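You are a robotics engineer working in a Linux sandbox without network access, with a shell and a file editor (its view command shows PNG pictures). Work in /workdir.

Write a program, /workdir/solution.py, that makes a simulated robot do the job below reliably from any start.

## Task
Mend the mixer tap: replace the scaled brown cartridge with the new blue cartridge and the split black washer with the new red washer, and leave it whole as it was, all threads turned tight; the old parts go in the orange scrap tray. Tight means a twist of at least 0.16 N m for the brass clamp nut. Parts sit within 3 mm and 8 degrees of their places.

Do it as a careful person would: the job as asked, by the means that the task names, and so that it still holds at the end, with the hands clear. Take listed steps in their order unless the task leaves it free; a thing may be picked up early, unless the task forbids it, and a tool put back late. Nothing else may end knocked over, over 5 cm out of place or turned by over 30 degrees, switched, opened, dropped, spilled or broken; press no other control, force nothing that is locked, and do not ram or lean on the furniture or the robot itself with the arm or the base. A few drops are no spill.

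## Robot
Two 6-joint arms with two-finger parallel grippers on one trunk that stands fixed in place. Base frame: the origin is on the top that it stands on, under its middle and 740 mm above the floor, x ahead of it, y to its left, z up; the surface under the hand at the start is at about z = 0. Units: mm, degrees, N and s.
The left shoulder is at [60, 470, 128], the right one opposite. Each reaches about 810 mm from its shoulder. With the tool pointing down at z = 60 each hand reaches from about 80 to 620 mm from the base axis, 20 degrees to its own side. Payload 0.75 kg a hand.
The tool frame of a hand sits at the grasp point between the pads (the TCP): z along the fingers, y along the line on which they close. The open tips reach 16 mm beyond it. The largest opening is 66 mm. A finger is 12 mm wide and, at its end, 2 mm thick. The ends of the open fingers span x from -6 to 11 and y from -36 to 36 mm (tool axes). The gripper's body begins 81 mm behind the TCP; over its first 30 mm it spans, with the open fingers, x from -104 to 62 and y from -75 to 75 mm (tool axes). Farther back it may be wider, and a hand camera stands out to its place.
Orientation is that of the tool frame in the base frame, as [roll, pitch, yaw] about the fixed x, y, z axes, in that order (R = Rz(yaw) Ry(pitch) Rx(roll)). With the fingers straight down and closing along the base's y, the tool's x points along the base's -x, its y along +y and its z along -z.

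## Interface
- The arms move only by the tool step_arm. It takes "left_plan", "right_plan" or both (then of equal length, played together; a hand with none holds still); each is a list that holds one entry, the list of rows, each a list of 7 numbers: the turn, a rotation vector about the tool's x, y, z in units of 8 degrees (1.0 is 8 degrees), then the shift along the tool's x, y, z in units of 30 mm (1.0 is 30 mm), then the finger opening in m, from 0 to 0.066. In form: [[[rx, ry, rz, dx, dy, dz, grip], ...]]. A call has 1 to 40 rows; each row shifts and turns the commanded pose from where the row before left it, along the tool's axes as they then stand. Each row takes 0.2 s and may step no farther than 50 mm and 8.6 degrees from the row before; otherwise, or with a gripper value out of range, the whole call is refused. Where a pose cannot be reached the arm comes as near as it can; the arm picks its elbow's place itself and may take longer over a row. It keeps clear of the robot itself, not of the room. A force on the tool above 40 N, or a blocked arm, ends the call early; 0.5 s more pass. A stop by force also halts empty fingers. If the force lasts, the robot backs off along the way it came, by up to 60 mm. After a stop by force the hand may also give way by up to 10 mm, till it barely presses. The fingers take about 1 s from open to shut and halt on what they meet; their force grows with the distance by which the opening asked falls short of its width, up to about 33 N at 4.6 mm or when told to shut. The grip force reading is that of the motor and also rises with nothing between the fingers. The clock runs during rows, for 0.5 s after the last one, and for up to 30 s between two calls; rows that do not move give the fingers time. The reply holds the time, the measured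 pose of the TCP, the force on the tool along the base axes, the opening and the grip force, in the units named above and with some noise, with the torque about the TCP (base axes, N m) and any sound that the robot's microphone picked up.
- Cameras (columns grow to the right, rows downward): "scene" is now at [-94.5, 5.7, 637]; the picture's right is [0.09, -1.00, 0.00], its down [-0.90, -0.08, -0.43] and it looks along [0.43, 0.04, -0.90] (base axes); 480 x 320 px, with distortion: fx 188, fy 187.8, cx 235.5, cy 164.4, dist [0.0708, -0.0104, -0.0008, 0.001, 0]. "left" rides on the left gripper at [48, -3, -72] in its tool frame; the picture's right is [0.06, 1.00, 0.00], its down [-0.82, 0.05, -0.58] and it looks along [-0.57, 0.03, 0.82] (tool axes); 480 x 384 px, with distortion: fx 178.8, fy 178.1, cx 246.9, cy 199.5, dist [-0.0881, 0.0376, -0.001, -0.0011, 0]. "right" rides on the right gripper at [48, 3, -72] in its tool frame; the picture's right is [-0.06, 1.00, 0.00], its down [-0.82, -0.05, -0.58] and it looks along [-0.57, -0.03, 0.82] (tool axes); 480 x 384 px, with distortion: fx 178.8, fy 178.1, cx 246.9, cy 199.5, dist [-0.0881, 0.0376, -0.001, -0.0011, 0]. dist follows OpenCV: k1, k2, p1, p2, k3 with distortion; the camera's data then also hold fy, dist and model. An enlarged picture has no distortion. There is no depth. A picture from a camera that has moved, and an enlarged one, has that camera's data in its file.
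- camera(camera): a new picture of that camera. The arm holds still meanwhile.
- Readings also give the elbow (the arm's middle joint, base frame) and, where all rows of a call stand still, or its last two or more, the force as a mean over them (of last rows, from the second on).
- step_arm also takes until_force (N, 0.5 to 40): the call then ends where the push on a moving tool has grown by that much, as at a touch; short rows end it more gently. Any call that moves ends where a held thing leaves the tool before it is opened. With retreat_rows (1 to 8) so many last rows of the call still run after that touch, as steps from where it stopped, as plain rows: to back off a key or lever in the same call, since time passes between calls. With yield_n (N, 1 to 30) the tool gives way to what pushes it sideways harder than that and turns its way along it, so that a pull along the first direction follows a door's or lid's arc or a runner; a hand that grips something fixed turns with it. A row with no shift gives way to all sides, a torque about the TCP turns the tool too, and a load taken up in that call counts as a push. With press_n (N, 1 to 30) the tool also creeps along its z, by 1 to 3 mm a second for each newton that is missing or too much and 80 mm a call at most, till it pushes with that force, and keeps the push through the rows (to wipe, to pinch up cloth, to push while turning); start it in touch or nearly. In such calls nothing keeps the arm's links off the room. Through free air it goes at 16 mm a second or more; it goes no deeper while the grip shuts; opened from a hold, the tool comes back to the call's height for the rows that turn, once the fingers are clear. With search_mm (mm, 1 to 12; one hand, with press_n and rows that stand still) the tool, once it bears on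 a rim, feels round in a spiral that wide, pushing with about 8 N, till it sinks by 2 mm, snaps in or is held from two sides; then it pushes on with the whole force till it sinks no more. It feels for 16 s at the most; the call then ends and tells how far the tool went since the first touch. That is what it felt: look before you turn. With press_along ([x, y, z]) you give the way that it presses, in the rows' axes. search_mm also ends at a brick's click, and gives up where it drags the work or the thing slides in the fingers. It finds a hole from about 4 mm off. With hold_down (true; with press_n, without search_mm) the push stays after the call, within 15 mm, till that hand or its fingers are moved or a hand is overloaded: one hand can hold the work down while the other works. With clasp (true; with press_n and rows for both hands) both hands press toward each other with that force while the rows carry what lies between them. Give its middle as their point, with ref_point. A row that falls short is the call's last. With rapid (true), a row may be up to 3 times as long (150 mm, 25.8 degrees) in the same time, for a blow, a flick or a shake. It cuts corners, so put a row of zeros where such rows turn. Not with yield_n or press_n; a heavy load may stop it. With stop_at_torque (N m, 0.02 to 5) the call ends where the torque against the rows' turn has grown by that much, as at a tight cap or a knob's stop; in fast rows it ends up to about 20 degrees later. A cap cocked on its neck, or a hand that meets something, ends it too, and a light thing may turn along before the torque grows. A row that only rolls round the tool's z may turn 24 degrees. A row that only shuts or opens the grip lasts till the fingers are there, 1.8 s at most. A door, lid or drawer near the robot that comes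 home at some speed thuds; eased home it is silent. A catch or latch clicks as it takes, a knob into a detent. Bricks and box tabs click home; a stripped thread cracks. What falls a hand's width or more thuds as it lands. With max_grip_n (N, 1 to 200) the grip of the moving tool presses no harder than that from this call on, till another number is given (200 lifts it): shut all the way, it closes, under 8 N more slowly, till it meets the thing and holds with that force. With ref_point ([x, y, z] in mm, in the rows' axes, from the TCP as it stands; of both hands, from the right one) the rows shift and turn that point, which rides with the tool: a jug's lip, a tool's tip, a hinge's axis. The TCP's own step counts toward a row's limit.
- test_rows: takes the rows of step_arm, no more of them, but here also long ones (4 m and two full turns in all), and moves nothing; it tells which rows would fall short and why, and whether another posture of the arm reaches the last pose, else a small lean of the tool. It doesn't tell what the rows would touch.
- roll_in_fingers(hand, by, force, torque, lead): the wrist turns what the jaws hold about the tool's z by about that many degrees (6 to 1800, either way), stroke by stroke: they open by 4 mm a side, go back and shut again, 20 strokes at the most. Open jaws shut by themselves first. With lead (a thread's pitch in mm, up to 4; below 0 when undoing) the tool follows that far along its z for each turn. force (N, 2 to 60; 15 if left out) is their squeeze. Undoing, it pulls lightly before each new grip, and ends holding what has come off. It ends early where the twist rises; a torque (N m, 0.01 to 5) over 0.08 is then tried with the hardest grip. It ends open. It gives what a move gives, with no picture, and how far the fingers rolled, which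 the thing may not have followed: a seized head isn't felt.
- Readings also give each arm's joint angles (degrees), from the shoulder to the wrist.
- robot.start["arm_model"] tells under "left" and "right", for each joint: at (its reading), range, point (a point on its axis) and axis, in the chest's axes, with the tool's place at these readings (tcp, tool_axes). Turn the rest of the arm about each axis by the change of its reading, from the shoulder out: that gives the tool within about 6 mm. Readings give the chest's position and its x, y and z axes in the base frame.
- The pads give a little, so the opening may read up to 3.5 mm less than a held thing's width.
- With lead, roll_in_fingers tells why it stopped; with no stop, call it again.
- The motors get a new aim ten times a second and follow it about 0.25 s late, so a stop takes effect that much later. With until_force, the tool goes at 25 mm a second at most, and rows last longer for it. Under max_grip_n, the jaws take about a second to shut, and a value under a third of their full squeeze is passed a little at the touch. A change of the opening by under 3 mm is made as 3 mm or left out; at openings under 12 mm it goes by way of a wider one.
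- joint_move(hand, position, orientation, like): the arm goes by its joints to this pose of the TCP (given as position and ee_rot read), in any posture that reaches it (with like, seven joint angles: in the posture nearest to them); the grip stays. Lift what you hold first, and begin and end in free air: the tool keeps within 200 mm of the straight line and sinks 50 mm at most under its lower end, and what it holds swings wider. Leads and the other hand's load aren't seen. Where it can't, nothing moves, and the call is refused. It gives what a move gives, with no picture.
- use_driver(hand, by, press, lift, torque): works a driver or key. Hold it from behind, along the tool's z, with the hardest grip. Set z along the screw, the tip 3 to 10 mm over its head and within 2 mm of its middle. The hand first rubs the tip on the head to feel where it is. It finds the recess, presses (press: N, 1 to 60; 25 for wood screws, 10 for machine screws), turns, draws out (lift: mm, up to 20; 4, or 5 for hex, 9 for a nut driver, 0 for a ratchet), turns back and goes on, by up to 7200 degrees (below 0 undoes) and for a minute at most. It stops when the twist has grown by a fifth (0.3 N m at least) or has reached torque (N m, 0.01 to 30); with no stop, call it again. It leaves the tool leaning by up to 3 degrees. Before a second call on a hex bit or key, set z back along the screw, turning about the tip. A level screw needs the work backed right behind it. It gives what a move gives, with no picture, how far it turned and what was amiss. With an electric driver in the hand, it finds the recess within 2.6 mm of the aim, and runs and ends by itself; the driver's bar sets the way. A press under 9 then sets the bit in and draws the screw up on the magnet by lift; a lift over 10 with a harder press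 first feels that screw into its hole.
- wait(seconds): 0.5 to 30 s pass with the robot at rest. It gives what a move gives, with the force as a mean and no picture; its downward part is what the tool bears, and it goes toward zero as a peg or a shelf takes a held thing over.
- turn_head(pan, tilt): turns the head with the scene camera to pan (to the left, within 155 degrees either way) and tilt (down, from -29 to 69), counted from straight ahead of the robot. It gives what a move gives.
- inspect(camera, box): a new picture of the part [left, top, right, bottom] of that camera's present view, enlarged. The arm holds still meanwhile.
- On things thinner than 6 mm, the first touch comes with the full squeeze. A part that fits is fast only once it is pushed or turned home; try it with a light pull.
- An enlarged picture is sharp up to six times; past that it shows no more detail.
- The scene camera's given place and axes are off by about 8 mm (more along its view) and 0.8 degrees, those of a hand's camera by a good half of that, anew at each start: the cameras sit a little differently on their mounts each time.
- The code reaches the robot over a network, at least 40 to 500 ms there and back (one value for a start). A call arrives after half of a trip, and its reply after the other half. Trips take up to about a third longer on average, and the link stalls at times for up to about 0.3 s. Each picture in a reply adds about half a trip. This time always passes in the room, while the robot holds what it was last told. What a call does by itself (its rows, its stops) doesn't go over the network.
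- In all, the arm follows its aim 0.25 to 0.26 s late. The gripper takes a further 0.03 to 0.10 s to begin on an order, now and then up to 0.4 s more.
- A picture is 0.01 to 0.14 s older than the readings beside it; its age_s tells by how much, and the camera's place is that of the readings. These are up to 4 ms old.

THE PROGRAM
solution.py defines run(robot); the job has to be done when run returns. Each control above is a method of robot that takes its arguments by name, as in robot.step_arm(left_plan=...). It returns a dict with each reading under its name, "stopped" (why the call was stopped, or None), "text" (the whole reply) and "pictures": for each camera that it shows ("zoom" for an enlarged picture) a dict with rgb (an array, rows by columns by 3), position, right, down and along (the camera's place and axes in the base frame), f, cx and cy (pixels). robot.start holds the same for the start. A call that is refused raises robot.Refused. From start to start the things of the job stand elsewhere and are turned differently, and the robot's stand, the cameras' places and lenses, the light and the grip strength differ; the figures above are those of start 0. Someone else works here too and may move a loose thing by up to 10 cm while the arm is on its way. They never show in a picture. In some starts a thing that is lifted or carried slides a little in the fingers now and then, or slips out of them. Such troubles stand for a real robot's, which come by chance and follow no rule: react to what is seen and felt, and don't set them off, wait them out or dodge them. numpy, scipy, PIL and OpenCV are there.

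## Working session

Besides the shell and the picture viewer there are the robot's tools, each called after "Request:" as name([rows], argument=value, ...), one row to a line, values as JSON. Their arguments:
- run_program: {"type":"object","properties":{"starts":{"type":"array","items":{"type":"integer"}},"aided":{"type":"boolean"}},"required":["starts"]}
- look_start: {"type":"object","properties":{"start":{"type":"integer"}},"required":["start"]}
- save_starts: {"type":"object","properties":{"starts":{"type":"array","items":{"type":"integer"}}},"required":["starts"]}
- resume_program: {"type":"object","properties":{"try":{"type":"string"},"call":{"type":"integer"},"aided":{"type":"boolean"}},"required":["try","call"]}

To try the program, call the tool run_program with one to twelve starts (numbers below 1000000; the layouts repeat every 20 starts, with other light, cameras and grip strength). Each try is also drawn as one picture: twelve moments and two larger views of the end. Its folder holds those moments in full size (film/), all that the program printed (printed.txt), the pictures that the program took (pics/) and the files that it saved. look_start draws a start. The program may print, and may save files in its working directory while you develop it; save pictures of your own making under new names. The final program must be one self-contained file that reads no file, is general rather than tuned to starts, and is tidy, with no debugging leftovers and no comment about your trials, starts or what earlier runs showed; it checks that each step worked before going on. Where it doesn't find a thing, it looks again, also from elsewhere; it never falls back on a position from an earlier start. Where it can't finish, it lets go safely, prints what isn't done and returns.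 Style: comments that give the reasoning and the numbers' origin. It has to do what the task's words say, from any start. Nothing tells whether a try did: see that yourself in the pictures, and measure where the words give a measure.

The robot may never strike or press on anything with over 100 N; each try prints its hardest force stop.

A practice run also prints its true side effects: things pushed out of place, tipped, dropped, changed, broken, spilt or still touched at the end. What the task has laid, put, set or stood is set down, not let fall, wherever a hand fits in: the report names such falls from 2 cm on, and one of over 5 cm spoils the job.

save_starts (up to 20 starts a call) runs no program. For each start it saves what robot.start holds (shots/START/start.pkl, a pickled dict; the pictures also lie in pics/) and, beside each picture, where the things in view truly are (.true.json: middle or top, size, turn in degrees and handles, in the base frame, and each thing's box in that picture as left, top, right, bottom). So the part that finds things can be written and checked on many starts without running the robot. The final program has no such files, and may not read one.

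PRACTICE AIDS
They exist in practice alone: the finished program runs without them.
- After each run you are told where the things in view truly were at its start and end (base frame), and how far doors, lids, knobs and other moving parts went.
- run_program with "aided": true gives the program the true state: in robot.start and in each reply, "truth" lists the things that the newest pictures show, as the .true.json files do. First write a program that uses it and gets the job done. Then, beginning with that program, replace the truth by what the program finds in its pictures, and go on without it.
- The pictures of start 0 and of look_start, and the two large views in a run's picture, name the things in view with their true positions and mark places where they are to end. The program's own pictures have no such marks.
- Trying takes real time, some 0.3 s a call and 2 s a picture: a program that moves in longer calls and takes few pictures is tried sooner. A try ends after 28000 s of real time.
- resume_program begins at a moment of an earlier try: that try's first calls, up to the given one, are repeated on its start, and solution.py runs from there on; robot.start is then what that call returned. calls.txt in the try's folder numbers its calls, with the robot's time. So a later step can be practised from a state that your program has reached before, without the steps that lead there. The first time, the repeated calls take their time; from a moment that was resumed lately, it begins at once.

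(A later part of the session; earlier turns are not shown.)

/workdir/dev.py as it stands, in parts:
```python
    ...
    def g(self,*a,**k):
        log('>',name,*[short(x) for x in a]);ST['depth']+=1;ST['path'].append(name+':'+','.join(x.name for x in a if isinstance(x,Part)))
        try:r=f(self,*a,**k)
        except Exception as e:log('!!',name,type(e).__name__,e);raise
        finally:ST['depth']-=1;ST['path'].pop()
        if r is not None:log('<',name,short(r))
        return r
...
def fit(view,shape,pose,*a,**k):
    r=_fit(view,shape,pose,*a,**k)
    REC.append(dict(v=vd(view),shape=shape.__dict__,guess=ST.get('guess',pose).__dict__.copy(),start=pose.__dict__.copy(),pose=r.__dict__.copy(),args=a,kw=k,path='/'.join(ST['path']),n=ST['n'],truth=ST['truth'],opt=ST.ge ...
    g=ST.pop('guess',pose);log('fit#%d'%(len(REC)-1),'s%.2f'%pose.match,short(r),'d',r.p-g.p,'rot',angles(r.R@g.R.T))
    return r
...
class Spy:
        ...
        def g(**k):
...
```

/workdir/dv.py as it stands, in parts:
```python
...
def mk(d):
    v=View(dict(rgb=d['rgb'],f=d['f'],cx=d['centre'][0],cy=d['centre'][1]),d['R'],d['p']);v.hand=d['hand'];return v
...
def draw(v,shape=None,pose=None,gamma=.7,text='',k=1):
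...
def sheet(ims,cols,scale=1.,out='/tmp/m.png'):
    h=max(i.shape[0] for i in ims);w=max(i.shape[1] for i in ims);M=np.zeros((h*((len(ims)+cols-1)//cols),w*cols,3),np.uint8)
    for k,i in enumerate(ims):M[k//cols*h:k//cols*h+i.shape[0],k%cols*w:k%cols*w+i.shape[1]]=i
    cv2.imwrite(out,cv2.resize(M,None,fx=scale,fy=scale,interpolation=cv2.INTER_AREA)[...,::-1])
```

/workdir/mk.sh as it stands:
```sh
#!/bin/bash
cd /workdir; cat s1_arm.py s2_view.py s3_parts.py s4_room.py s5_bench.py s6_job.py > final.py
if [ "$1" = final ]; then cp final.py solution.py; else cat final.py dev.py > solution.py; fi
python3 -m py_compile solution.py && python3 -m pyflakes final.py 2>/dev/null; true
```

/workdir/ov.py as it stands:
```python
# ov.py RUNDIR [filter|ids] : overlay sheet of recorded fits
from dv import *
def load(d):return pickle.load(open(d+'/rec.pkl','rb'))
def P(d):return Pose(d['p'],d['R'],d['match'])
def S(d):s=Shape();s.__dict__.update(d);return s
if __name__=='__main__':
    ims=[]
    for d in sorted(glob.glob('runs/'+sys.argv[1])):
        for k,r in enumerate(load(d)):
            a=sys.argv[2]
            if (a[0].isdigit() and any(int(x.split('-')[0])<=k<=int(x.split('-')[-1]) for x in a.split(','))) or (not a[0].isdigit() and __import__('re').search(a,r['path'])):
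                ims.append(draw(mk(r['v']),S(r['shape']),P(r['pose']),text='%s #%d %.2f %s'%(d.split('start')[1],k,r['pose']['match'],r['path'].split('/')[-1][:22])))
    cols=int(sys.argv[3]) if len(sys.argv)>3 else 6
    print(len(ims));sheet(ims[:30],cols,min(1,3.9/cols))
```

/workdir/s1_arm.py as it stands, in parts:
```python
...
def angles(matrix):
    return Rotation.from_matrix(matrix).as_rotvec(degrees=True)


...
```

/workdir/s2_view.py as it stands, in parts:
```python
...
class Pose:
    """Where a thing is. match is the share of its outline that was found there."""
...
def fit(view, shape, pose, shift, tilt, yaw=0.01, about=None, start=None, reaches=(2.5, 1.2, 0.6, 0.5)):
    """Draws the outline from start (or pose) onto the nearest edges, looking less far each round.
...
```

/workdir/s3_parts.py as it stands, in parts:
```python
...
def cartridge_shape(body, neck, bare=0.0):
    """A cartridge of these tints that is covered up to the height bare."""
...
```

Request:
run_program(starts=[1,2,4,5], aided=true)

```text
start 1: the program crashed; ended at 821 s after 567 calls; force stops 0; side effects: none; picture: runs/030_start1/film.png
truly, at the start (base frame, mm): new blue cartridge middle [91.0, -143.0, 41.0], turned 93.0 degrees; new red washer middle [246.0, -264.0, 4.0], turned 54.0 degrees; chrome shroud middle [330.0, -100.0, 108.0], turned -90.0 degrees; mixer handle middle [299.0, -100.0, 145.0], turned -90.0 degrees; scrap tray top [215.0, 119.0, 4.0], turned -61.0 degrees; orange scrap tray middle [215.0, 119.0, 13.0], turned -61.0 degrees; leaflet middle [545.0, -69.0, 133.0], turned -99.0 degrees
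truly, at the end (base frame, mm): new red washer middle [329.0, -100.0, 120.0], turned 66.0 degrees; chrome shroud middle [330.0, -100.0, 108.0], turned -90.0 degrees; mixer handle middle [299.0, -100.0, 145.0], turned -91.0 degrees; scaled brown cartridge middle [225.0, 94.0, 45.0], turned -91.0 degrees; split black washer middle [197.0, 148.0, 8.0], turned -29.0 degrees; scrap tray top [215.0, 118.0, 4.0], turned -61.0 degrees; orange scrap tray middle [215.0, 118.0, 13.0], turned -61.0 degrees
Traceback (most recent call last):
  File "solution.py", line 1452, in run
    finally:pickle.dump(REC,open('rec.pkl','wb'));log('END real %.0f'%(time.time()-t))
            ~~~~~~~~~~~^^^^^^^^^^^^^^^^^^^^^^^^^^
_pickle.PicklingError: Can't pickle <class '<run_path>.Pose'>: import of module '<run_path>' failed

start 2: the program crashed; ended at 547 s after 341 calls; force stops 0; side effects: mixer cartridge is still touched; picture: runs/030_start2/film.png
truly, at the start (base frame, mm): new blue cartridge middle [154.0, -116.0, 41.0], turned -81.0 degrees; new red washer middle [224.0, -211.0, 4.0], turned 60.0 degrees; chrome shroud middle [280.0, -50.0, 108.0], turned -90.0 degrees; mixer handle middle [249.0, -50.0, 145.0], turned -90.0 degrees; scrap tray top [185.0, 256.0, 4.0], turned -96.0 degrees; leaflet middle [491.0, 2.0, 133.0], turned -94.0 degrees; orange scrap tray middle [185.0, 256.0, 13.0], turned -96.0 degrees
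truly, at the end (base frame, mm): new blue cartridge middle [278.0, -51.0, 126.0], turned -91.0 degrees; new red washer middle [224.0, -211.0, 4.0], turned 60.0 degrees; chrome shroud middle [299.0, -289.0, 22.0], turned -75.0 degrees; mixer handle middle [87.0, -213.0, 11.0], turned -90.0 degrees; scaled brown cartridge middle [170.0, 217.0, 45.0], turned -14.0 degrees; split black washer middle [173.0, 281.0, 8.0], turned 116.0 degrees; scrap tray top [177.0, 250.0, 4.0], turned -96.0 degrees; leaflet middle [491.0, 2.0, 133.0], turned -94.0 degrees; orange scrap tray middle [177.0, 250.0, 13.0], turned -96.0 degrees
EXC <run_path>.Trouble: it is not clear how the new cartridge lies in the fingers
Traceback (most recent call last):
  File "solution.py", line 1452, in run
    finally:pickle.dump(REC,open('rec.pkl','wb'));log('END real %.0f'%(time.time()-t))
            ~~~~~~~~~~~^^^^^^^^^^^^^^^^^^^^^^^^^^
_pickle.PicklingError: Can't pickle <class '<run_path>.Pose'>: import of module '<run_path>' failed

start 4: the program crashed; ended at 768 s after 648 calls; force stops 0; side effects: none; picture: runs/030_start4/film.png
truly, at the start (base frame, mm): new blue cartridge middle [245.0, -234.0, 41.0], turned 122.0 degrees; new red washer middle [323.0, -104.0, 4.0], turned -51.0 degrees; chrome shroud middle [330.0, 50.0, 108.0], turned -90.0 degrees; mixer handle middle [300.0, 50.0, 145.0], turned -90.0 degrees; scrap tray top [180.0, 213.0, 4.0], turned -63.0 degrees; orange scrap tray middle [180.0, 213.0, 13.0], turned -63.0 degrees; leaflet middle [577.0, 112.0, 133.0], turned -110.0 degrees
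truly, at the end (base frame, mm): new blue cartridge middle [329.0, 50.0, 107.0], turned -90.0 degrees; new red washer middle [331.0, 50.0, 120.0], turned -47.0 degrees; chrome shroud middle [330.0, 50.0, 108.0], turned -90.0 degrees; mixer handle middle [300.0, 50.0, 145.0], turned -90.0 degrees; scaled brown cartridge middle [193.0, 188.0, 45.0], turned -123.0 degrees; split black washer middle [165.0, 240.0, 8.0], turned -91.0 degrees; scrap tray top [180.0, 213.0, 4.0], turned -63.0 degrees; orange scrap tray middle [180.0, 213.0, 13.0], turned -63.0 degrees
Traceback (most recent call last):
  File "solution.py", line 1452, in run
    finally:pickle.dump(REC,open('rec.pkl','wb'));log('END real %.0f'%(time.time()-t))
            ~~~~~~~~~~~^^^^^^^^^^^^^^^^^^^^^^^^^^
_pickle.PicklingError: Can't pickle <class '<run_path>.Pose'>: import of module '<run_path>' failed

start 5: the program crashed; ended at 709 s after 554 calls; force stops 0; side effects: none; picture: runs/030_start5/film.png
truly, at the start (base frame, mm): new blue cartridge middle [101.0, -144.0, 41.0], turned 82.0 degrees; new red washer middle [373.0, -112.0, 4.0], turned -155.0 degrees; chrome shroud middle [330.0, 0.0, 108.0], turned -90.0 degrees; mixer handle middle [299.0, 0.0, 145.0], turned -90.0 degrees; scrap tray top [176.0, 138.0, 4.0], turned -69.0 degrees; orange scrap tray middle [176.0, 138.0, 13.0], turned -69.0 degrees; leaflet middle [529.0, 85.0, 133.0], turned -89.0 degrees
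truly, at the end (base frame, mm): new blue cartridge middle [329.0, 0.0, 107.0], turned -91.0 degrees; new red washer middle [330.0, 0.0, 120.0], turned -60.0 degrees; chrome shroud middle [330.0, 0.0, 108.0], turned -90.0 degrees; mixer handle middle [300.0, -1.0, 145.0], turned -88.0 degrees; scaled brown cartridge middle [185.0, 110.0, 45.0], turned -136.0 degrees; split black washer middle [165.0, 164.0, 8.0], turned -90.0 degrees; scrap tray top [176.0, 138.0, 4.0], turned -69.0 degrees; orange scrap tray middle [176.0, 138.0, 13.0], turned -69.0 degrees
Traceback (most recent call last):
  File "solution.py", line 1452, in run
    finally:pickle.dump(REC,open('rec.pkl','wb'));log('END real %.0f'%(time.time()-t))
            ~~~~~~~~~~~^^^^^^^^^^^^^^^^^^^^^^^^^^
_pickle.PicklingError: Can't pickle <class '<run_path>.Pose'>: import of module '<run_path>' failed
```

```bash
cd /workdir && sed -i 's/args=a,kw=k,path/args=[x.__dict__ if isinstance(x,Pose) else x for x in a],kw={n:x.__dict__ if isinstance(x,Pose) else x for n,x in k.items()},path/' dev.py && ./mk.sh; grep -n "!!\|STOP" runs/030_*/log.txt | cut -c1-200; sed -n '/> fit_cartridge/,$p' runs/030_start2/log.txt | cut -c1-150 | grep -v "^  File\|^    " | head -70
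```

```text
runs/030_start1/log.txt:142: 180   276     !! pick Trouble the old washer has gone from under the hand
runs/030_start1/log.txt:143: 180   276    !! fetch Trouble the old washer has gone from under the hand
runs/030_start1/log.txt:144: 180   276   !! scrap Trouble the old washer has gone from under the hand
runs/030_start1/log.txt:384: 459   674    STOP stopped in row 3 (right hand): the torque grew by the amount asked; the commanded pose is now the measured one
runs/030_start2/log.txt:143: 194   324     !! pick Trouble the old washer has gone from under the hand
runs/030_start2/log.txt:144: 194   324    !! fetch Trouble the old washer has gone from under the hand
runs/030_start2/log.txt:145: 194   324   !! scrap Trouble the old washer has gone from under the hand
runs/030_start2/log.txt:284: 339   544     !! in_hand Trouble it is not clear how the new cartridge lies in the fingers
runs/030_start2/log.txt:285: 339   544    !! slide_on Trouble it is not clear how the new cartridge lies in the fingers
runs/030_start2/log.txt:286: 339   544   !! fit_cartridge Trouble it is not clear how the new cartridge lies in the fingers
runs/030_start2/log.txt:292: 340   544      !! in_hand Trouble it is not clear how the new cartridge lies in the fingers
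runs/030_start2/log.txt:293: 340   544     !! put Trouble it is not clear how the new cartridge lies in the fingers
runs/030_start2/log.txt:294: 340   544    !! stand_by Trouble it is not clear how the new cartridge lies in the fingers
runs/030_start2/log.txt:295: 340   544   !! recover Trouble it is not clear how the new cartridge lies in the fingers
runs/030_start2/log.txt:302: 341   544      !! in_hand Trouble it is not clear how the new cartridge lies in the fingers
runs/030_start2/log.txt:303: 341   544     !! put Trouble it is not clear how the new cartridge lies in the fingers
runs/030_start2/log.txt:304: 341   544    !! stand_by Trouble it is not clear how the new cartridge lies in the fingers
runs/030_start2/log.txt:305: 341   544   !! recover Trouble it is not clear how the new cartridge lies in the fingers
runs/030_start4/log.txt:355: 406   485    !! slide_on Trouble the new washer does not go on
runs/030_start4/log.txt:356: 406   485   !! fit_washer Trouble the new washer does not go on
runs/030_start4/log.txt:368: 411   493     STOP stopped in row 6 (left hand): the held thing left the tool; the commanded pose is now the measured one
runs/030_start4/log.txt:369: 411   493     !! put Lost the new washer slipped out of the fingers
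runs/030_start4/log.txt:370: 411   493    !! stand_by Lost the new washer slipped out of the fingers
runs/030_start4/log.txt:371: 411   493   !! recover Lost the new washer slipped out of the fingers
runs/030_start4/log.txt:495: 535   647    STOP stopped in row 14 (left hand): the torque grew by the amount asked; the commanded pose is now the measured one
runs/030_start5/log.txt:230: 297   394     !! pick Trouble the new washer has gone from under the hand
runs/030_start5/log.txt:231: 297   394    !! fetch Trouble the new washer has gone from under the hand
runs/030_start5/log.txt:232: 297   394   !! fit_washer Trouble the new washer has gone from under the hand
runs/030_start5/log.txt:343: 438   571    STOP stopped in row 14 (right hand): the torque grew by the amount asked; the commanded pose is now the measured one
 297   484  > fit_cartridge
 297   484   > see_on_tap r  0 98
 304   496    fit#39 s0.98 P[280.6 -50.1   1.2] y-180 t0.1 m1.00 d [-0.2  0.2  0.9] rot [ 0.1  0.0 -0.0]
 304   496   < see_on_tap P[280.6 -50.1   1.2] y-180 t0.1 m1.00
 304   496   > fetch r new cartridge
 305   498    > locate r new cartridge
 305   498     > confirm r new cartridge P[ 153.6 -112.9    0.0] y0 t0.0 m560.57
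 308   501      fit#40 s0.85 P[ 157.8 -114.6    0.5] y0 t0.4 m0.83 d [ 4.2 -1.7  0.5] rot [0.4 0.0 0.0]
 308   501      fit#41 s0.96 P[ 157.7 -114.6    0.6] y9 t0.4 m1.00 d [ 0.2 -0.0  0.1] rot [-0.0  0.0 -2.7]
 308   501      > front_of_cartridge r P[ 157.8 -114.6    0.5] y9 t0.4 m0.83
 310   504       fit#42 s0.75 P[ 158.0 -113.4    0.1] y9 t0.4 m0.76 d [ 0.2  1.2 -0.3] rot [-0.0 -0.3 -0.0]
 310   504       fit#43 s0.92 P[ 158.0 -113.3    0.2] y9 t0.4 m1.00 d [-0.0  0.1  0.0] rot [ 0.0  0.0 -0.5]
 310   504       search#44 P[ 158.0 -113.7    0.1] y-171 t0.4 m0.68
 310   504      < front_of_cartridge P[ 158.0 -113.4    0.1] y-171 t0.4 m0.00
 310   504     < confirm P[ 158.0 -113.4    0.1] y-171 t0.4 m0.00
 310   504    > pick r new cartridge
 315   512     fit#45 s0.77 P[ 158.3 -115.8   -0.6] y-170 t0.5 m0.77 d [ 0.2 -2.5 -0.7] rot [0.1 0.1 0.7]
 319   520     shut r 28.8 at [ 158.0 -117.7   37.3] yaw 54
 319   520     > in_hand r True
 320   520          T new blue cartridge [156.0, -118.0, 41.0] y -81.0 t 0 [0.0, 82.0]
 320   520          T scaled brown cartridge [170.0, 217.0, 45.0] y -14.0 t 0 [4.0, 86.0]
 320   520      fit#46 s0.77 P[ 160.5 -117.3   -1.1] y-171 t0.1 m0.44 d [ 1.5 -0.4 -0.5] rot [ 0.1 -0.1 -0.1]
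 320   520     < in_hand P[ 160.5 -117.3   -1.1] y-171 t0.1 m0.44
 321   522   > slide_on new cartridge P[280.6 -50.2  67.2] y-180 t0.0 m0.00 33 ((29 2) (24 5) (18 6))
 321   522    > in_hand r
 322   522         T new blue cartridge [156.0, -119.0, 70.0] y -80.0 t 16 [24.0, 116.0]
 322   522     fit#47 s0.44 P[ 153.9 -128.7   28.5] y-170 t15.7 m0.46 d [ 0.2  0.0 -0.5] rot [ 0.3 -0.0 -0.0]
 322   522    < in_hand P[ 153.9 -128.7   28.5] y-170 t15.7 m0.46
 326   529    > in_hand r
 327   529         T new blue cartridge [277.0, -50.0, 151.0] y -90.0 t 1 [110.0, 192.0]
 327   529     fit#48 s0.46 P[281.4 -50.4 107.9] y-180 t0.6 m0.43 d [ 0.3 -1.4 -0.9] rot [-0.5  0.4  0.0]
 327   529    < in_hand P[281.4 -50.4 107.9] y-180 t0.6 m0.43
 336   541    push 2 to [278.6 -51.6 135.0] err [-1.0 -0.2 -0.2] F [3.2 4.6 6.2] op 28.8
 337   542    push 5 to [278.6 -51.6 130.0] err [ 0.8  0.1 -0.3] F [1.8 1.8 5.6] op 28.8
 338   544    push 6 to [278.6 -51.6 124.0] err [ 1.1  0.1 -1.2] F [3.7 3.7 9.5] op 28.8
 338   544    > in_hand r
 339   544         T new blue cartridge [278.0, -51.0, 127.0] y -91.0 t 0 [86.0, 168.0]
 339   544     fit#49 s0.43 P[288.2 -45.8  84.9] y179 t19.9 m0.20 d [6.7 4.2 0.9] rot [ 14.1 -14.0  -0.5]
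 339   544     !! in_hand Trouble it is not clear how the new cartridge lies in the fingers
 339   544    !! slide_on Trouble it is not clear how the new cartridge lies in the fingers
 339   544   !! fit_cartridge Trouble it is not clear how the new cartridge lies in the fingers
 339   544  > recover
 339   544   > stand_by r (r)
 339   544    > put r P[ 100.0 -120.0    0.0] y-180 t0.0 m0.00
 339   544     > in_hand r
 340   544      fit#50 s0.43 P[288.2 -45.9  85.2] y179 t20.2 m0.21 d [6.2 5.0 1.4] rot [ 14.3 -14.3  -0.6]
 340   544      !! in_hand Trouble it is not clear how the new cartridge lies in the fingers
 340   544     !! put Trouble it is not clear how the new cartridge lies in the fingers
 340   544    !! stand_by Trouble it is not clear how the new cartridge lies in the fingers
 340   544   !! recover Trouble it is not clear how the new cartridge lies in the fingers
 340   544  > recover
 340   544   > stand_by r (r)
 340   544    > put r P[ 100.0 -120.0    0.0] y-180 t0.0 m0.00
 340   544     > in_hand r
 341   544          T new blue cartridge [278.0, -51.0, 126.0] y -91.0 t 0 [85.0, 168.0]
 341   544      fit#51 s0.43 P[288.4 -45.1  84.1] y179 t21.3 m0.25 d [6.5 5.8 0.5] rot [ 15.4 -14.7  -0.3]
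 341   544      !! in_hand Trouble it is not clear how the new cartridge lies in the fingers
 341   544     !! put Trouble it is not clear how the new cartridge lies in the fingers
 341   544    !! stand_by Trouble it is not clear how the new cartridge lies in the fingers
 341   544   !! recover Trouble it is not clear how the new cartridge lies in the fingers
 341   544  Traceback Job(robot).run()
<run_path>.Trouble: it is not clear how the new cartridge lies in the fingers
```

```bash
cd /workdir && for s in 1 4 5; do echo == $s; sed -n '/> fit_cartridge/,$p' runs/030_start$s/log.txt | sed -n '/> slide_on/,/< slide_on/p' | grep -v "> in_hand\|< in_hand" | cut -c12-140 | sed 's/^ *//' | awk '/slide_on new washer|slide_on handle|slide_on new cart/{p=1} /slide_on nut|slide_on shroud/{p=0} p'; done | head -150
```

```text
== 1
> slide_on new cartridge P[323.5 -92.5  69.2] y179 t0.0 m0.00 33 ((29 2) (24 5) (18 6))
T new blue cartridge [92.0, -145.0, 71.0] y 93.0 t 0 [30.0, 112.0]
fit#50 s0.62 P[  82.7 -137.0   33.0] y2 t1.3 m0.70 d [-1.2 -0.8  0.6] rot [0.2 0.8 0.4]
T new blue cartridge [328.0, -99.0, 147.0] y -90.0 t 1 [106.0, 189.0]
fit#51 s0.70 P[323.1 -92.5 107.9] y180 t1.8 m0.61 d [-1.2 -0.4 -1.0] rot [-0.1  1.7  0.4]
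push 2 to [328.2 -92.7 133.8] err [ 0.7  0.5 -0.3] F [2.4 1.4 7.8] op 28.6
push 5 to [328.2 -92.7 128.8] err [ 0.2 -0.0 -4.1] F [2.5 2.7 6.5] op 28.6
push 6 to [328.2 -92.7 122.8] err [-0.2 -0.2 -0.2] F [6.3 6.9 5.1] op 28.6
T new blue cartridge [327.0, -99.0, 127.0] y -90.0 t 3 [85.0, 168.0]
fit#52 s0.61 P[322.8 -92.8  87.1] y179 t0.7 m0.53 d [-0.5  0.0  0.1] rot [ 0.1  0.5 -0.0]
< slide_on ([328.2 -92.7 104.9] R-0)
> slide_on new washer P[322.1 -92.6 119.5] y179 t0.0 m0.72 32 ((19 0))
T new red washer [246.0, -264.0, 36.0] y 53.0 t 0 [32.0, 40.0]
fit#57 s0.96 P[ 242.4 -257.2   32.5] y-15 t2.2 m0.94 d [-0.6  0.1  1.2] rot [0.6 1.5 0.0]
T new red washer [327.0, -98.0, 163.0] y 67.0 t 2 [158.0, 168.0]
fit#58 s0.94 P[323.2 -91.7 160.9] y-1 t0.4 m0.94 d [-0.1 -0.3 -0.7] rot [ 0.1 -0.4  0.0]
push 0 to [325.3 -92.6 157.3] err [1.1 0.1 0.6] F [ 0.0 -0.5  2.9] op 31.2
T new red washer [327.0, -99.0, 141.0] y 67.0 t 2 [136.0, 145.0]
fit#59 s0.94 P[322.3 -92.6 139.8] y-1 t0.3 m0.89 d [-0.8 -0.2  0.6] rot [ 0.0 -0.1  0.1]
< slide_on ([325.3 -92.6 137.0] R-1)
> slide_on new washer P[322.1 -92.6 119.5] y179 t0.0 m0.72 16 ((13 1) (8 1))
T new red washer [328.0, -99.0, 143.0] y 67.0 t 2 [139.0, 147.0]
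fit#60 s0.89 P[321.5 -92.4 143.2] y-1 t1.4 m0.88 d [-0.9 -0.2  1.2] rot [-0.1  1.0  0.0]
push 1 to [326.6 -92.7 148.8] err [ 0.3 -0.2  2.1] F [2.1 1.9 7.1] op 30.7
push 1 to [326.6 -92.7 143.8] err [ 0.5 -0.6 -0.5] F [1.0 0.7 5.1] op 30.4
T new blue cartridge [328.0, -100.0, 107.0] y -90.0 t 1 [66.0, 149.0]
T new red washer [329.0, -101.0, 127.0] y 67.0 t 5 [121.0, 132.0]
fit#61 s0.88 P[322.5 -93.7 127.0] y-1 t1.2 m0.70 d [-0.1 -0.4 -0.0] rot [-0.7 -1.0  0.0]
< slide_on ([326.6 -92.7 135.7] R-1)
> slide_on handle P[323.9 -92.9 137.4] y179 t0.0 m0.99 13 ((10 2) (5 3))
T mixer handle [104.0, -239.0, 41.0] y -89.0 t 1 [30.0, 52.0]
fit#81 s1.00 P[ 127.7 -229.6   31.8] y180 t1.3 m1.00 d [-0.4  0.0  0.5] rot [0.2 0.5 0.0]
T mixer handle [299.0, -98.0, 168.0] y -90.0 t 1 [156.0, 179.0]
fit#82 s1.00 P[325.0 -91.3 158.8] y179 t0.1 m1.00 d [-0.4 -0.1 -0.2] rot [ 0.1 -0.0  0.1]
push 2 to [327.7 -92.7 165.7] err [1.1 1.4 0.8] F [ 0.4 -0.4  4.9] op 42.9
push 3 to [327.7 -92.7 160.7] err [ 0.4  0.2 -1.9] F [1.1 1.6 4.2] op 42.9
T new red washer [329.0, -100.0, 120.0] y 66.0 t 0 [116.0, 124.0]
T mixer handle [298.0, -99.0, 149.0] y -91.0 t 1 [138.0, 161.0]
fit#83 s1.00 P[324.0 -92.6 140.4] y179 t0.1 m1.00 d [-0.3  0.1 -0.1] rot [0.0 0.1 0.1]
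< slide_on ([327.7 -92.7 155.7] R1)
== 4
> slide_on new cartridge P[331.1  53.9  67.0] y-180 t0.0 m0.00 33 ((29 2) (24 5) (18 6))
T new blue cartridge [203.0, -52.0, 66.0] y -136.0 t 1 [25.0, 107.0]
fit#46 s0.66 P[208.0 -46.3  23.7] y134 t1.1 m0.64 d [-0.4  0.2  0.4] rot [ 0.2  0.1 -0.1]
T new blue cartridge [328.0, 51.0, 152.0] y -89.0 t 1 [111.0, 193.0]
fit#47 s0.64 P[330.6  54.8 109.8] y-180 t0.6 m0.64 d [-0.5 -0.3 -0.3] rot [0.1 0.6 0.4]
push 2 to [335.8  52.9 134.2] err [-1.1  0.5  1.2] F [ 2.6 -4.6  3.7] op 28.3
push 5 to [335.8  52.9 129.2] err [-0.4  0.8  1.0] F [ 2.1 -3.4  7.6] op 28.3
push 6 to [335.8  52.9 123.2] err [-0.1  0.6  0.4] F [0.3 0.1 5.9] op 28.3
T new blue cartridge [328.0, 50.0, 127.0] y -90.0 t 1 [86.0, 169.0]
fit#48 s0.64 P[329.7  54.6  85.0] y-180 t1.7 m0.55 d [-1.1 -0.2 -0.5] rot [ 0.1  1.2 -0.1]
< slide_on ([335.8  52.9 105.5] R-14)
> slide_on new washer P[331.2  53.2 116.1] y-179 t0.0 m0.88 32 ((19 0))
T new red washer [325.0, -103.0, 31.0] y -61.0 t 9 [24.0, 37.0]
fit#53 s0.89 P[326.8 -98.6  26.1] y-31 t10.6 m0.91 d [-1.0  0.1  1.4] rot [ 1.0  1.3 -0.2]
T new red washer [330.0, 51.0, 157.0] y -29.0 t 7 [151.0, 164.0]
fit#54 s0.91 P[331.2  54.6 153.4] y1 t8.3 m0.90 d [-1.3 -0.5 -1.8] rot [-0.2  8.3 -0.1]
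push 0 to [327.2  53.2 156.6] err [-1.0 -1.0 -0.8] F [ 1.0 -2.2  2.7] op 30.4
T new red washer [328.0, 48.0, 138.0] y -29.0 t 2 [133.0, 143.0]
fit#55 s0.90 P[329.1  52.0 134.2] y1 t1.0 m0.86 d [-1.1 -0.1 -0.1] rot [-0.0 -1.0 -0.1]
< slide_on ([327.2  53.2 137.1] R1)
> slide_on new washer P[331.2  53.2 116.1] y-179 t0.0 m0.88 16 ((13 1) (8 1))
fit#56 s0.86 P[327.4  52.1 135.2] y1 t0.3 m0.84 d [-1.5 -0.3  0.8] rot [ 0.0  0.8 -0.0]
push 1 to [329.0  53.2 149.2] err [ 0.4 -0.5  4.0] F [ 0.1 -2.5  9.8] op 29.8
push 1 to [329.0  53.2 149.2] err [ 0.4 -0.5  3.9] F [-1.3  1.7 10.0] op 29.8
T new blue cartridge [329.0, 49.0, 107.0] y -90.0 t 0 [66.0, 148.0]
T new red washer [332.0, 48.0, 136.0] y -29.0 t 1 [131.0, 140.0]
fit#57 s0.84 P[331.0  52.4 133.0] y2 t2.9 m0.81 d [-0.6 -0.1 -0.1] rot [0.2 3.0 0.1]
T new blue cartridge [329.0, 50.0, 107.0] y -90.0 t 0 [66.0, 148.0]
T new red washer [330.0, 48.0, 140.0] y -29.0 t 2 [136.0, 145.0]
fit#58 s0.81 P[329.3  53.0 137.6] y1 t4.3 m0.76 d [-0.6  0.1 -0.1] rot [ 0.0  0.7 -0.0]
push 1 to [328.4  53.2 148.9] err [-0.8 -0.8  4.2] F [-1.2  1.4  8.2] op 29.8
push 1 to [328.4  53.2 148.9] err [-0.6 -0.9  4.2] F [-0.7 -0.8 11.1] op 29.8
T new blue cartridge [329.0, 49.0, 107.0] y -90.0 t 0 [66.0, 148.0]
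T new red washer [331.0, 47.0, 136.0] y -29.0 t 2 [131.0, 141.0]
fit#59 s0.76 P[330.4  51.9 133.1] y1 t0.3 m0.75 d [-0.3 -0.2 -0.3] rot [0.1 0.2 0.0]
T new blue cartridge [329.0, 50.0, 107.0] y -90.0 t 0 [66.0, 148.0]
T new red washer [331.0, 50.0, 141.0] y -29.0 t 1 [136.0, 145.0]
fit#60 s0.75 P[331.0  54.4 137.5] y1 t1.0 m0.76 d [-0.1 -0.3 -0.2] rot [-0.1  0.3 -0.1]
push 1 to [326.9  53.2 149.0] err [-1.1 -0.4  3.1] F [ 1.4 -4.7 10.2] op 29.8
push 1 to [326.9  53.2 149.0] err [-0.8 -0.4  3.0] F [-1.2  0.8  8.1] op 29.8
T new blue cartridge [329.0, 49.0, 107.0] y -90.0 t 1 [66.0, 149.0]
T new red washer [329.0, 48.0, 135.0] y -29.0 t 6 [129.0, 141.0]
fit#61 s0.76 P[329.4  52.2 132.2] y1 t3.4 m0.75 d [ 0.2 -0.5  0.0] rot [ 0.1 -3.3  0.1]
T new blue cartridge [329.0, 50.0, 107.0] y -90.0 t 0 [66.0, 148.0]
T new red washer [331.0, 51.0, 139.0] y -29.0 t 5 [133.0, 145.0]
fit#62 s0.75 P[330.9  55.7 136.4] y1 t3.0 m0.74 d [ 0.0 -0.1  0.0] rot [0.0 0.1 0.0]
push 1 to [330.1  53.3 148.8] err [0.8 0.4 3.3] F [-0.4  0.3  9.7] op 29.8
push 1 to [330.1  53.3 148.8] err [0.7 0.8 2.9] F [ 0.1 -1.5 11.2] op 29.8
T new blue cartridge [329.0, 49.0, 107.0] y -90.0 t 0 [66.0, 148.0]
T new red washer [333.0, 49.0, 134.0] y -30.0 t 10 [126.0, 141.0]
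fit#63 s0.74 P[331.6  53.6 131.1] y1 t10.7 m0.74 d [-1.6 -0.4 -1.0] rot [ 0.1 11.0  0.0]
T new blue cartridge [329.0, 50.0, 107.0] y -90.0 t 0 [66.0, 148.0]
T new red washer [331.0, 50.0, 138.0] y -30.0 t 11 [130.0, 146.0]
fit#64 s0.74 P[329.9  54.7 135.2] y1 t11.7 m0.82 d [-0.2 -0.5  0.2] rot [-0.1  0.3 -0.0]
push 1 to [326.1  52.1 149.0] err [ 0.0 -0.6  4.0] F [-1.0  2.1  7.9] op 29.8
push 1 to [326.1  52.1 149.0] err [ 0.1 -0.5  3.9] F [-1.5  1.8  9.1] op 29.8
T new blue cartridge [329.0, 49.0, 107.0] y -90.0 t 1 [66.0, 149.0]
T new red washer [331.0, 46.0, 137.0] y -29.0 t 1 [132.0, 141.0]
fit#65 s0.82 P[331.0  51.2 132.9] y1 t0.3 m0.82 d [-0.3 -0.2 -0.1] rot [0.1 0.2 0.1]
T new red washer [331.0, 48.0, 140.0] y -29.0 t 1 [135.0, 144.0]
fit#66 s0.82 P[330.3  53.1 136.3] y1 t0.5 m0.82 d [-0.4 -0.3 -0.0] rot [ 0.0 -0.1 -0.1]
push 1 to [326.1  54.5 148.9] err [-0.1 -0.9  2.5] F [ 1.4 -8.0 12.0] op 29.8
push 1 to [326.1  54.5 143.9] err [-0.1 -0.7  7.4] F [-2.2 -2.5 14.2] op 29.8
push 1 to [326.1  54.5 143.9] err [-0.0 -0.7  7.3] F [-2.7 -0.3 15.6] op 29.8
T new red washer [331.0, 48.0, 135.0] y -30.0 t 2 [130.0, 139.0]
fit#67 s0.82 P[330.8  53.3 131.2] y1 t0.5 m0.79 d [-0.4 -0.2 -0.2] rot [ 0.0 -0.0 -0.1]
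T new blue cartridge [329.0, 50.0, 107.0] y -90.0 t 1 [66.0, 148.0]
T new red washer [330.0, 50.0, 138.0] y -29.0 t 1 [134.0, 142.0]
fit#68 s0.79 P[330.0  55.2 134.7] y1 t0.4 m0.78 d [-0.3 -0.2  0.3] rot [-0.0 -0.1 -0.0]
!! slide_on Trouble the new washer does not go on
!! fit_washer Trouble the new washer does not go on
> recover
> stand_by l (l)
> put l P[ 60.0 160.0   0.0] y-180 t0.0 m0.00
fit#69 s0.78 P[330.0  55.2 134.9] y1 t0.5 m0.76 d [ 0.0 -0.0  0.3] rot [0.0 0.1 0.0]
T new red washer [56.0, 154.0, 186.0] y -30.0 t 2 [181.0, 191.0]
T scaled brown cartridge [193.0, 188.0, 45.0] y -123.0 t 0 [4.0, 86.0]
fit#70 s0.76 P[ 58.7 157.9 183.2] y0 t1.2 m0.84 d [ 0.2  0.4 -0.8] rot [ 0.3 -0.1  0.1]
STOP stopped in row 6 (left hand): the held thing left the tool; the commanded pose is now the measured one
!! put Lost the new washer slipped out of the fingers
!! stand_by Lost the new washer slipped out of the fingers
!! recover Lost the new washer slipped out of the fingers
> recover
> fit_washer
> fetch l new washer
> locate l new washer
> confirm l new washer P[ 57.0 159.6   0.0] y0 t0.0 m0.00
T new red washer [60.0, 151.0, 4.0] y -107.0 t 0 [0.0, 8.0]
fit#71 s1.00 P[ 64.3 157.0  -2.3] y-0 t0.1 m0.97 d [ 7.3 -2.6 -2.3] rot [ 0.0 -0.1 -0.0]
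< confirm P[ 64.3 157.0  -2.3] y-0 t0.1 m0.97
> pick l new washer
fit#72 s1.00 P[ 65.9 157.6  -1.2] y0 t0.2 m0.99 d [1.6 0.5 1.1] rot [-0.0 -0.1  0.0]
shut l 28.1 at [ 67.1 153.7  15.5] yaw -60
T new red washer [59.0, 150.0, 4.0] y -107.0 t 0 [0.0, 8.0]
fit#73 s0.99 P[ 65.4 156.3  -2.4] y-60 t0.2 m0.98 d [ 0.2 -0.9 -1.2] rot [ 0.2  0.0 -0.0]
> slide_on new washer P[331.2  53.2 116.1] y-179 t0.0 m0.88 32 ((19 0))
T new red washer [59.0, 152.0, 35.0] y -107.0 t 0 [31.0, 39.0]
fit#74 s0.98 P[ 64.9 157.9  28.5] y-60 t0.5 m0.93 d [-0.4  0.0  0.7] rot [ 0.7 -0.0 -0.1]
T new red washer [329.0, 50.0, 162.0] y -45.0 t 1 [158.0, 166.0]
fit#75 s0.93 P[331.7  53.8 156.4] y1 t0.6 m0.93 d [ 0.0 -0.1  0.0] rot [0.2 0.7 0.1]
push 0 to [334.5  53.3 152.0] err [ 1.1 -0.7 -0.7] F [ 2.9 -3.6  5.1] op 31.3
T new red washer [329.0, 48.0, 140.0] y -45.0 t 2 [135.0, 144.0]
fit#76 s0.93 P[331.3  52.1 135.3] y1 t1.6 m0.89 d [-0.9 -0.3  0.9] rot [-0.3 -1.5 -0.0]
< slide_on ([334.5  53.3 131.9] R1)
> slide_on new washer P[331.2  53.2 116.1] y-179 t0.0 m0.88 16 ((13 1) (8 1))
T new red washer [330.0, 48.0, 139.0] y -45.0 t 2 [135.0, 144.0]
fit#77 s0.89 P[331.3  51.9 135.9] y1 t0.5 m0.87 d [-0.5 -0.2  0.9] rot [ 0.1  1.3 -0.1]
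push 1 to [335.6  53.3 143.9] err [ 0.9 -1.0  2.8] F [ 3.6 -6.6 11.9] op 30.8
```

```bash
cd /workdir && ls runs/030_start2/pics | grep png | tail -12; cat mont.py; python3 mont.py 4 0.8 $(ls runs/030_start2/pics/*.png | tail -7 | head -5) ; grep -n "gone from" -B12 runs/030_start1/log.txt runs/030_start5/log.txt | cut -c22-170 | head -40
```

```text
327_zoom.png
330_zoom.png
349_zoom.png
353_zoom.png
355_zoom.png
360_zoom.png
366_zoom.png
368_zoom.png
373_zoom.png
385_zoom.png
386_zoom.png
387_zoom.png
import sys
from PIL import Image, ImageDraw
def mont(files,out,cols=2,scale=1.0):
    ims=[Image.open(f).convert('RGB') for f in files]
    w=max(i.width for i in ims);h=max(i.height for i in ims)
    w=int(w*scale);h=int(h*scale)
    rows=(len(ims)+cols-1)//cols
    M=Image.new('RGB',(w*cols,h*rows))
    for k,(i,f) in enumerate(zip(ims,files)):
        i=i.resize((int(i.width*scale),int(i.height*scale)),Image.LANCZOS)
        ImageDraw.Draw(i).text((2,2),'/'.join(f.split('/')[1:]).replace('pics/',''),fill=(0,255,255))
        M.paste(i,((k%cols)*w,(k//cols)*h))
    M.save(out)
if __name__=='__main__':
    mont(sys.argv[3:],'/tmp/m.png',int(sys.argv[1]),float(sys.argv[2]))
xt-130- 164   251     push 0 to [160.7 -22.7  24.6] err [ 0.5 -1.1 -0.1] F [0.9 1.5 3.8] op 30.7
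xt-131- 165   253     push 0 to [160.7 -22.7  22.6] err [ 0.1 -1.7 -0.4] F [ -2.2 -11.4  -0.3] op 30.7
xt-132- 166   254     push 0 to [160.7 -22.7  20.6] err [-0.0 -1.5  1.1] F [-1.9 -9.9  4.6] op 30.7
xt-133- 167   255     push 0 to [160.7 -22.7  18.6] err [-0.2  0.6  3.1] F [ 0.3 -2.6  7.0] op 30.7
xt-134- 170   259   > fetch l old washer
xt-135- 171   261    > locate l old washer
xt-136- 171   261     > confirm l old washer P[159.8 -19.3   3.1] y-75 t0.0 m0.00
xt-137- 175   269          T split black washer [166.0, -31.0, 4.0] y -165.0 t 0 [0.0, 8.0]
xt-138- 175   269      fit#20 s0.91 P[172.7 -19.3  -1.8] y-75 t0.1 m0.93 d [12.8  0.0 -4.9] rot [ 0.1 -0.0  0.0]
xt-139- 175   269     < confirm P[172.7 -19.3  -1.8] y-75 t0.1 m0.93
xt-140- 175   269    > pick l old washer
xt-141- 180   276     fit#21 s0.08 P[172.7 -11.1  -1.8] y-75 t0.1 m0.00 d [0.0 8.2 0.0] rot [0.0 0.0 0.0]
xt:142: 180   276     !! pick Trouble the old washer has gone from under the hand
xt:143: 180   276    !! fetch Trouble the old washer has gone from under the hand
xt:144: 180   276   !! scrap Trouble the old washer has gone from under the hand

xt-218- 289   384        T new blue cartridge [328.0, 0.0, 107.0] y -91.0 t 1 [66.0, 149.0]
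xt-219- 289   384    fit#40 s0.79 P[326.8   5.5  67.4] y179 t0.4 m0.81 d [-0.3  0.5 -0.4] rot [-0.2 -0.3 -0.7]
xt-220- 289   384   < see_on_tap P[326.8   5.5  67.4] y179 t0.4 m0.81
xt-221- 289   384  > fit_washer
xt-222- 289   384   > fetch r new washer
xt-223- 290   385    > locate r new washer
xt-224- 290   385     > confirm r new washer P[ 367.5 -109.5    0.0] y0 t0.0 m623.45
xt-225- 293   388      fit#41 s1.00 P[ 371.7 -106.8    0.5] y0 t0.1 m1.00 d [4.2 2.7 0.5] rot [ 0.0 -0.1  0.0]
xt-226- 293   388     < confirm P[ 371.7 -106.8    0.5] y0 t0.1 m1.00
xt-227- 293   388    > pick r new washer
xt-228- 297   394         T new red washer [323.0, -108.0, 4.0] y -147.0 t 0 [0.0, 8.0]
xt-229- 297   394     fit#42 s0.04 P[ 374.6 -113.0    0.5] y0 t0.1 m0.00 d [ 2.9 -6.1  0.0] rot [0.0 0.0 0.0]
xt:230: 297   394     !! pick Trouble the new washer has gone from under the hand
xt:231: 297   394    !! fetch Trouble the new washer has gone from under the hand
xt:232: 297   394   !! fit_washer Trouble the new washer has gone from under the hand
```

View /tmp/m.png

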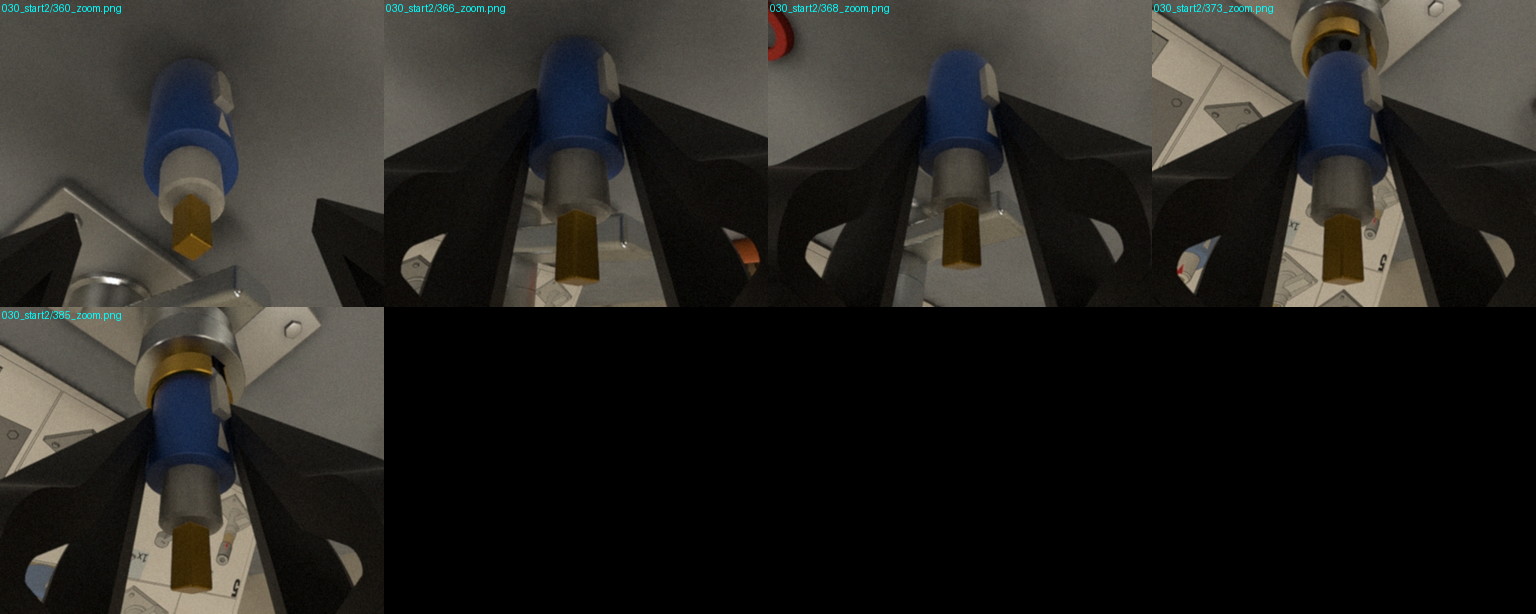

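```bash
cd /workdir && cat > t1.py <<'E'
from ov import *
ims=[]
for d in sorted(glob.glob('runs/029_*')):
    for k,r in enumerate(load(d)):
        if 'new cartridge' in r['path'] and r['path'].endswith('in_hand:'):
            v=mk(r['v']);g=P(r['pose']);hand=Pose(*v.hand[:2]);tips=hand@Pose([4,0,14])
            out=[]
            for neck in('light','any'):
                sh=cartridge_shape('blue',neck);p=fit(v,sh,g,(.7,.5,2),(1.5,5),2,tips);out.append(p)
            print(d[-1],k,['%.2f'%p.match for p in out],out[1].p-g.p,angles(out[1].R),r['truth']['new blue cartridge']['tilt'])
            ims.append(draw(v,sh,p,k=1.3,text=d[-1]+' %d'%k))
sheet(ims[:8],4,.75)
E
python3 t1.py
```

```text
0 31 ['0.66', '0.70'] [ 0.15 -0.09 -0.08] [  0.03  -0.51 -43.60] 0
0 32 ['0.60', '0.67'] [-0.06 -0.01 -0.16] [  1.86   0.30 179.45] 1
1 39 ['0.71', '0.76'] [-0.01  0.04 -0.16] [0.91 1.15 2.65] 1
1 40 ['0.61', '0.70'] [-0.12 -0.04 -0.23] [  1.74  -0.32 179.67] 1
2 36 ['0.46', '0.55'] [-0.31 -0.19  0.61] [ -15.50  -18.25 -168.27] 16
2 37 ['0.40', '0.54'] [-0.17 -0.14  0.34] [  2.22   1.62 179.86] 0
3 36 ['0.56', '0.60'] [-0.12  0.10 -0.14] [ -0.52   0.34 118.54] 1
3 37 ['0.63', '0.72'] [-0.07 -0.02 -0.05] [  -3.42   -1.36 -176.39] 1
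```

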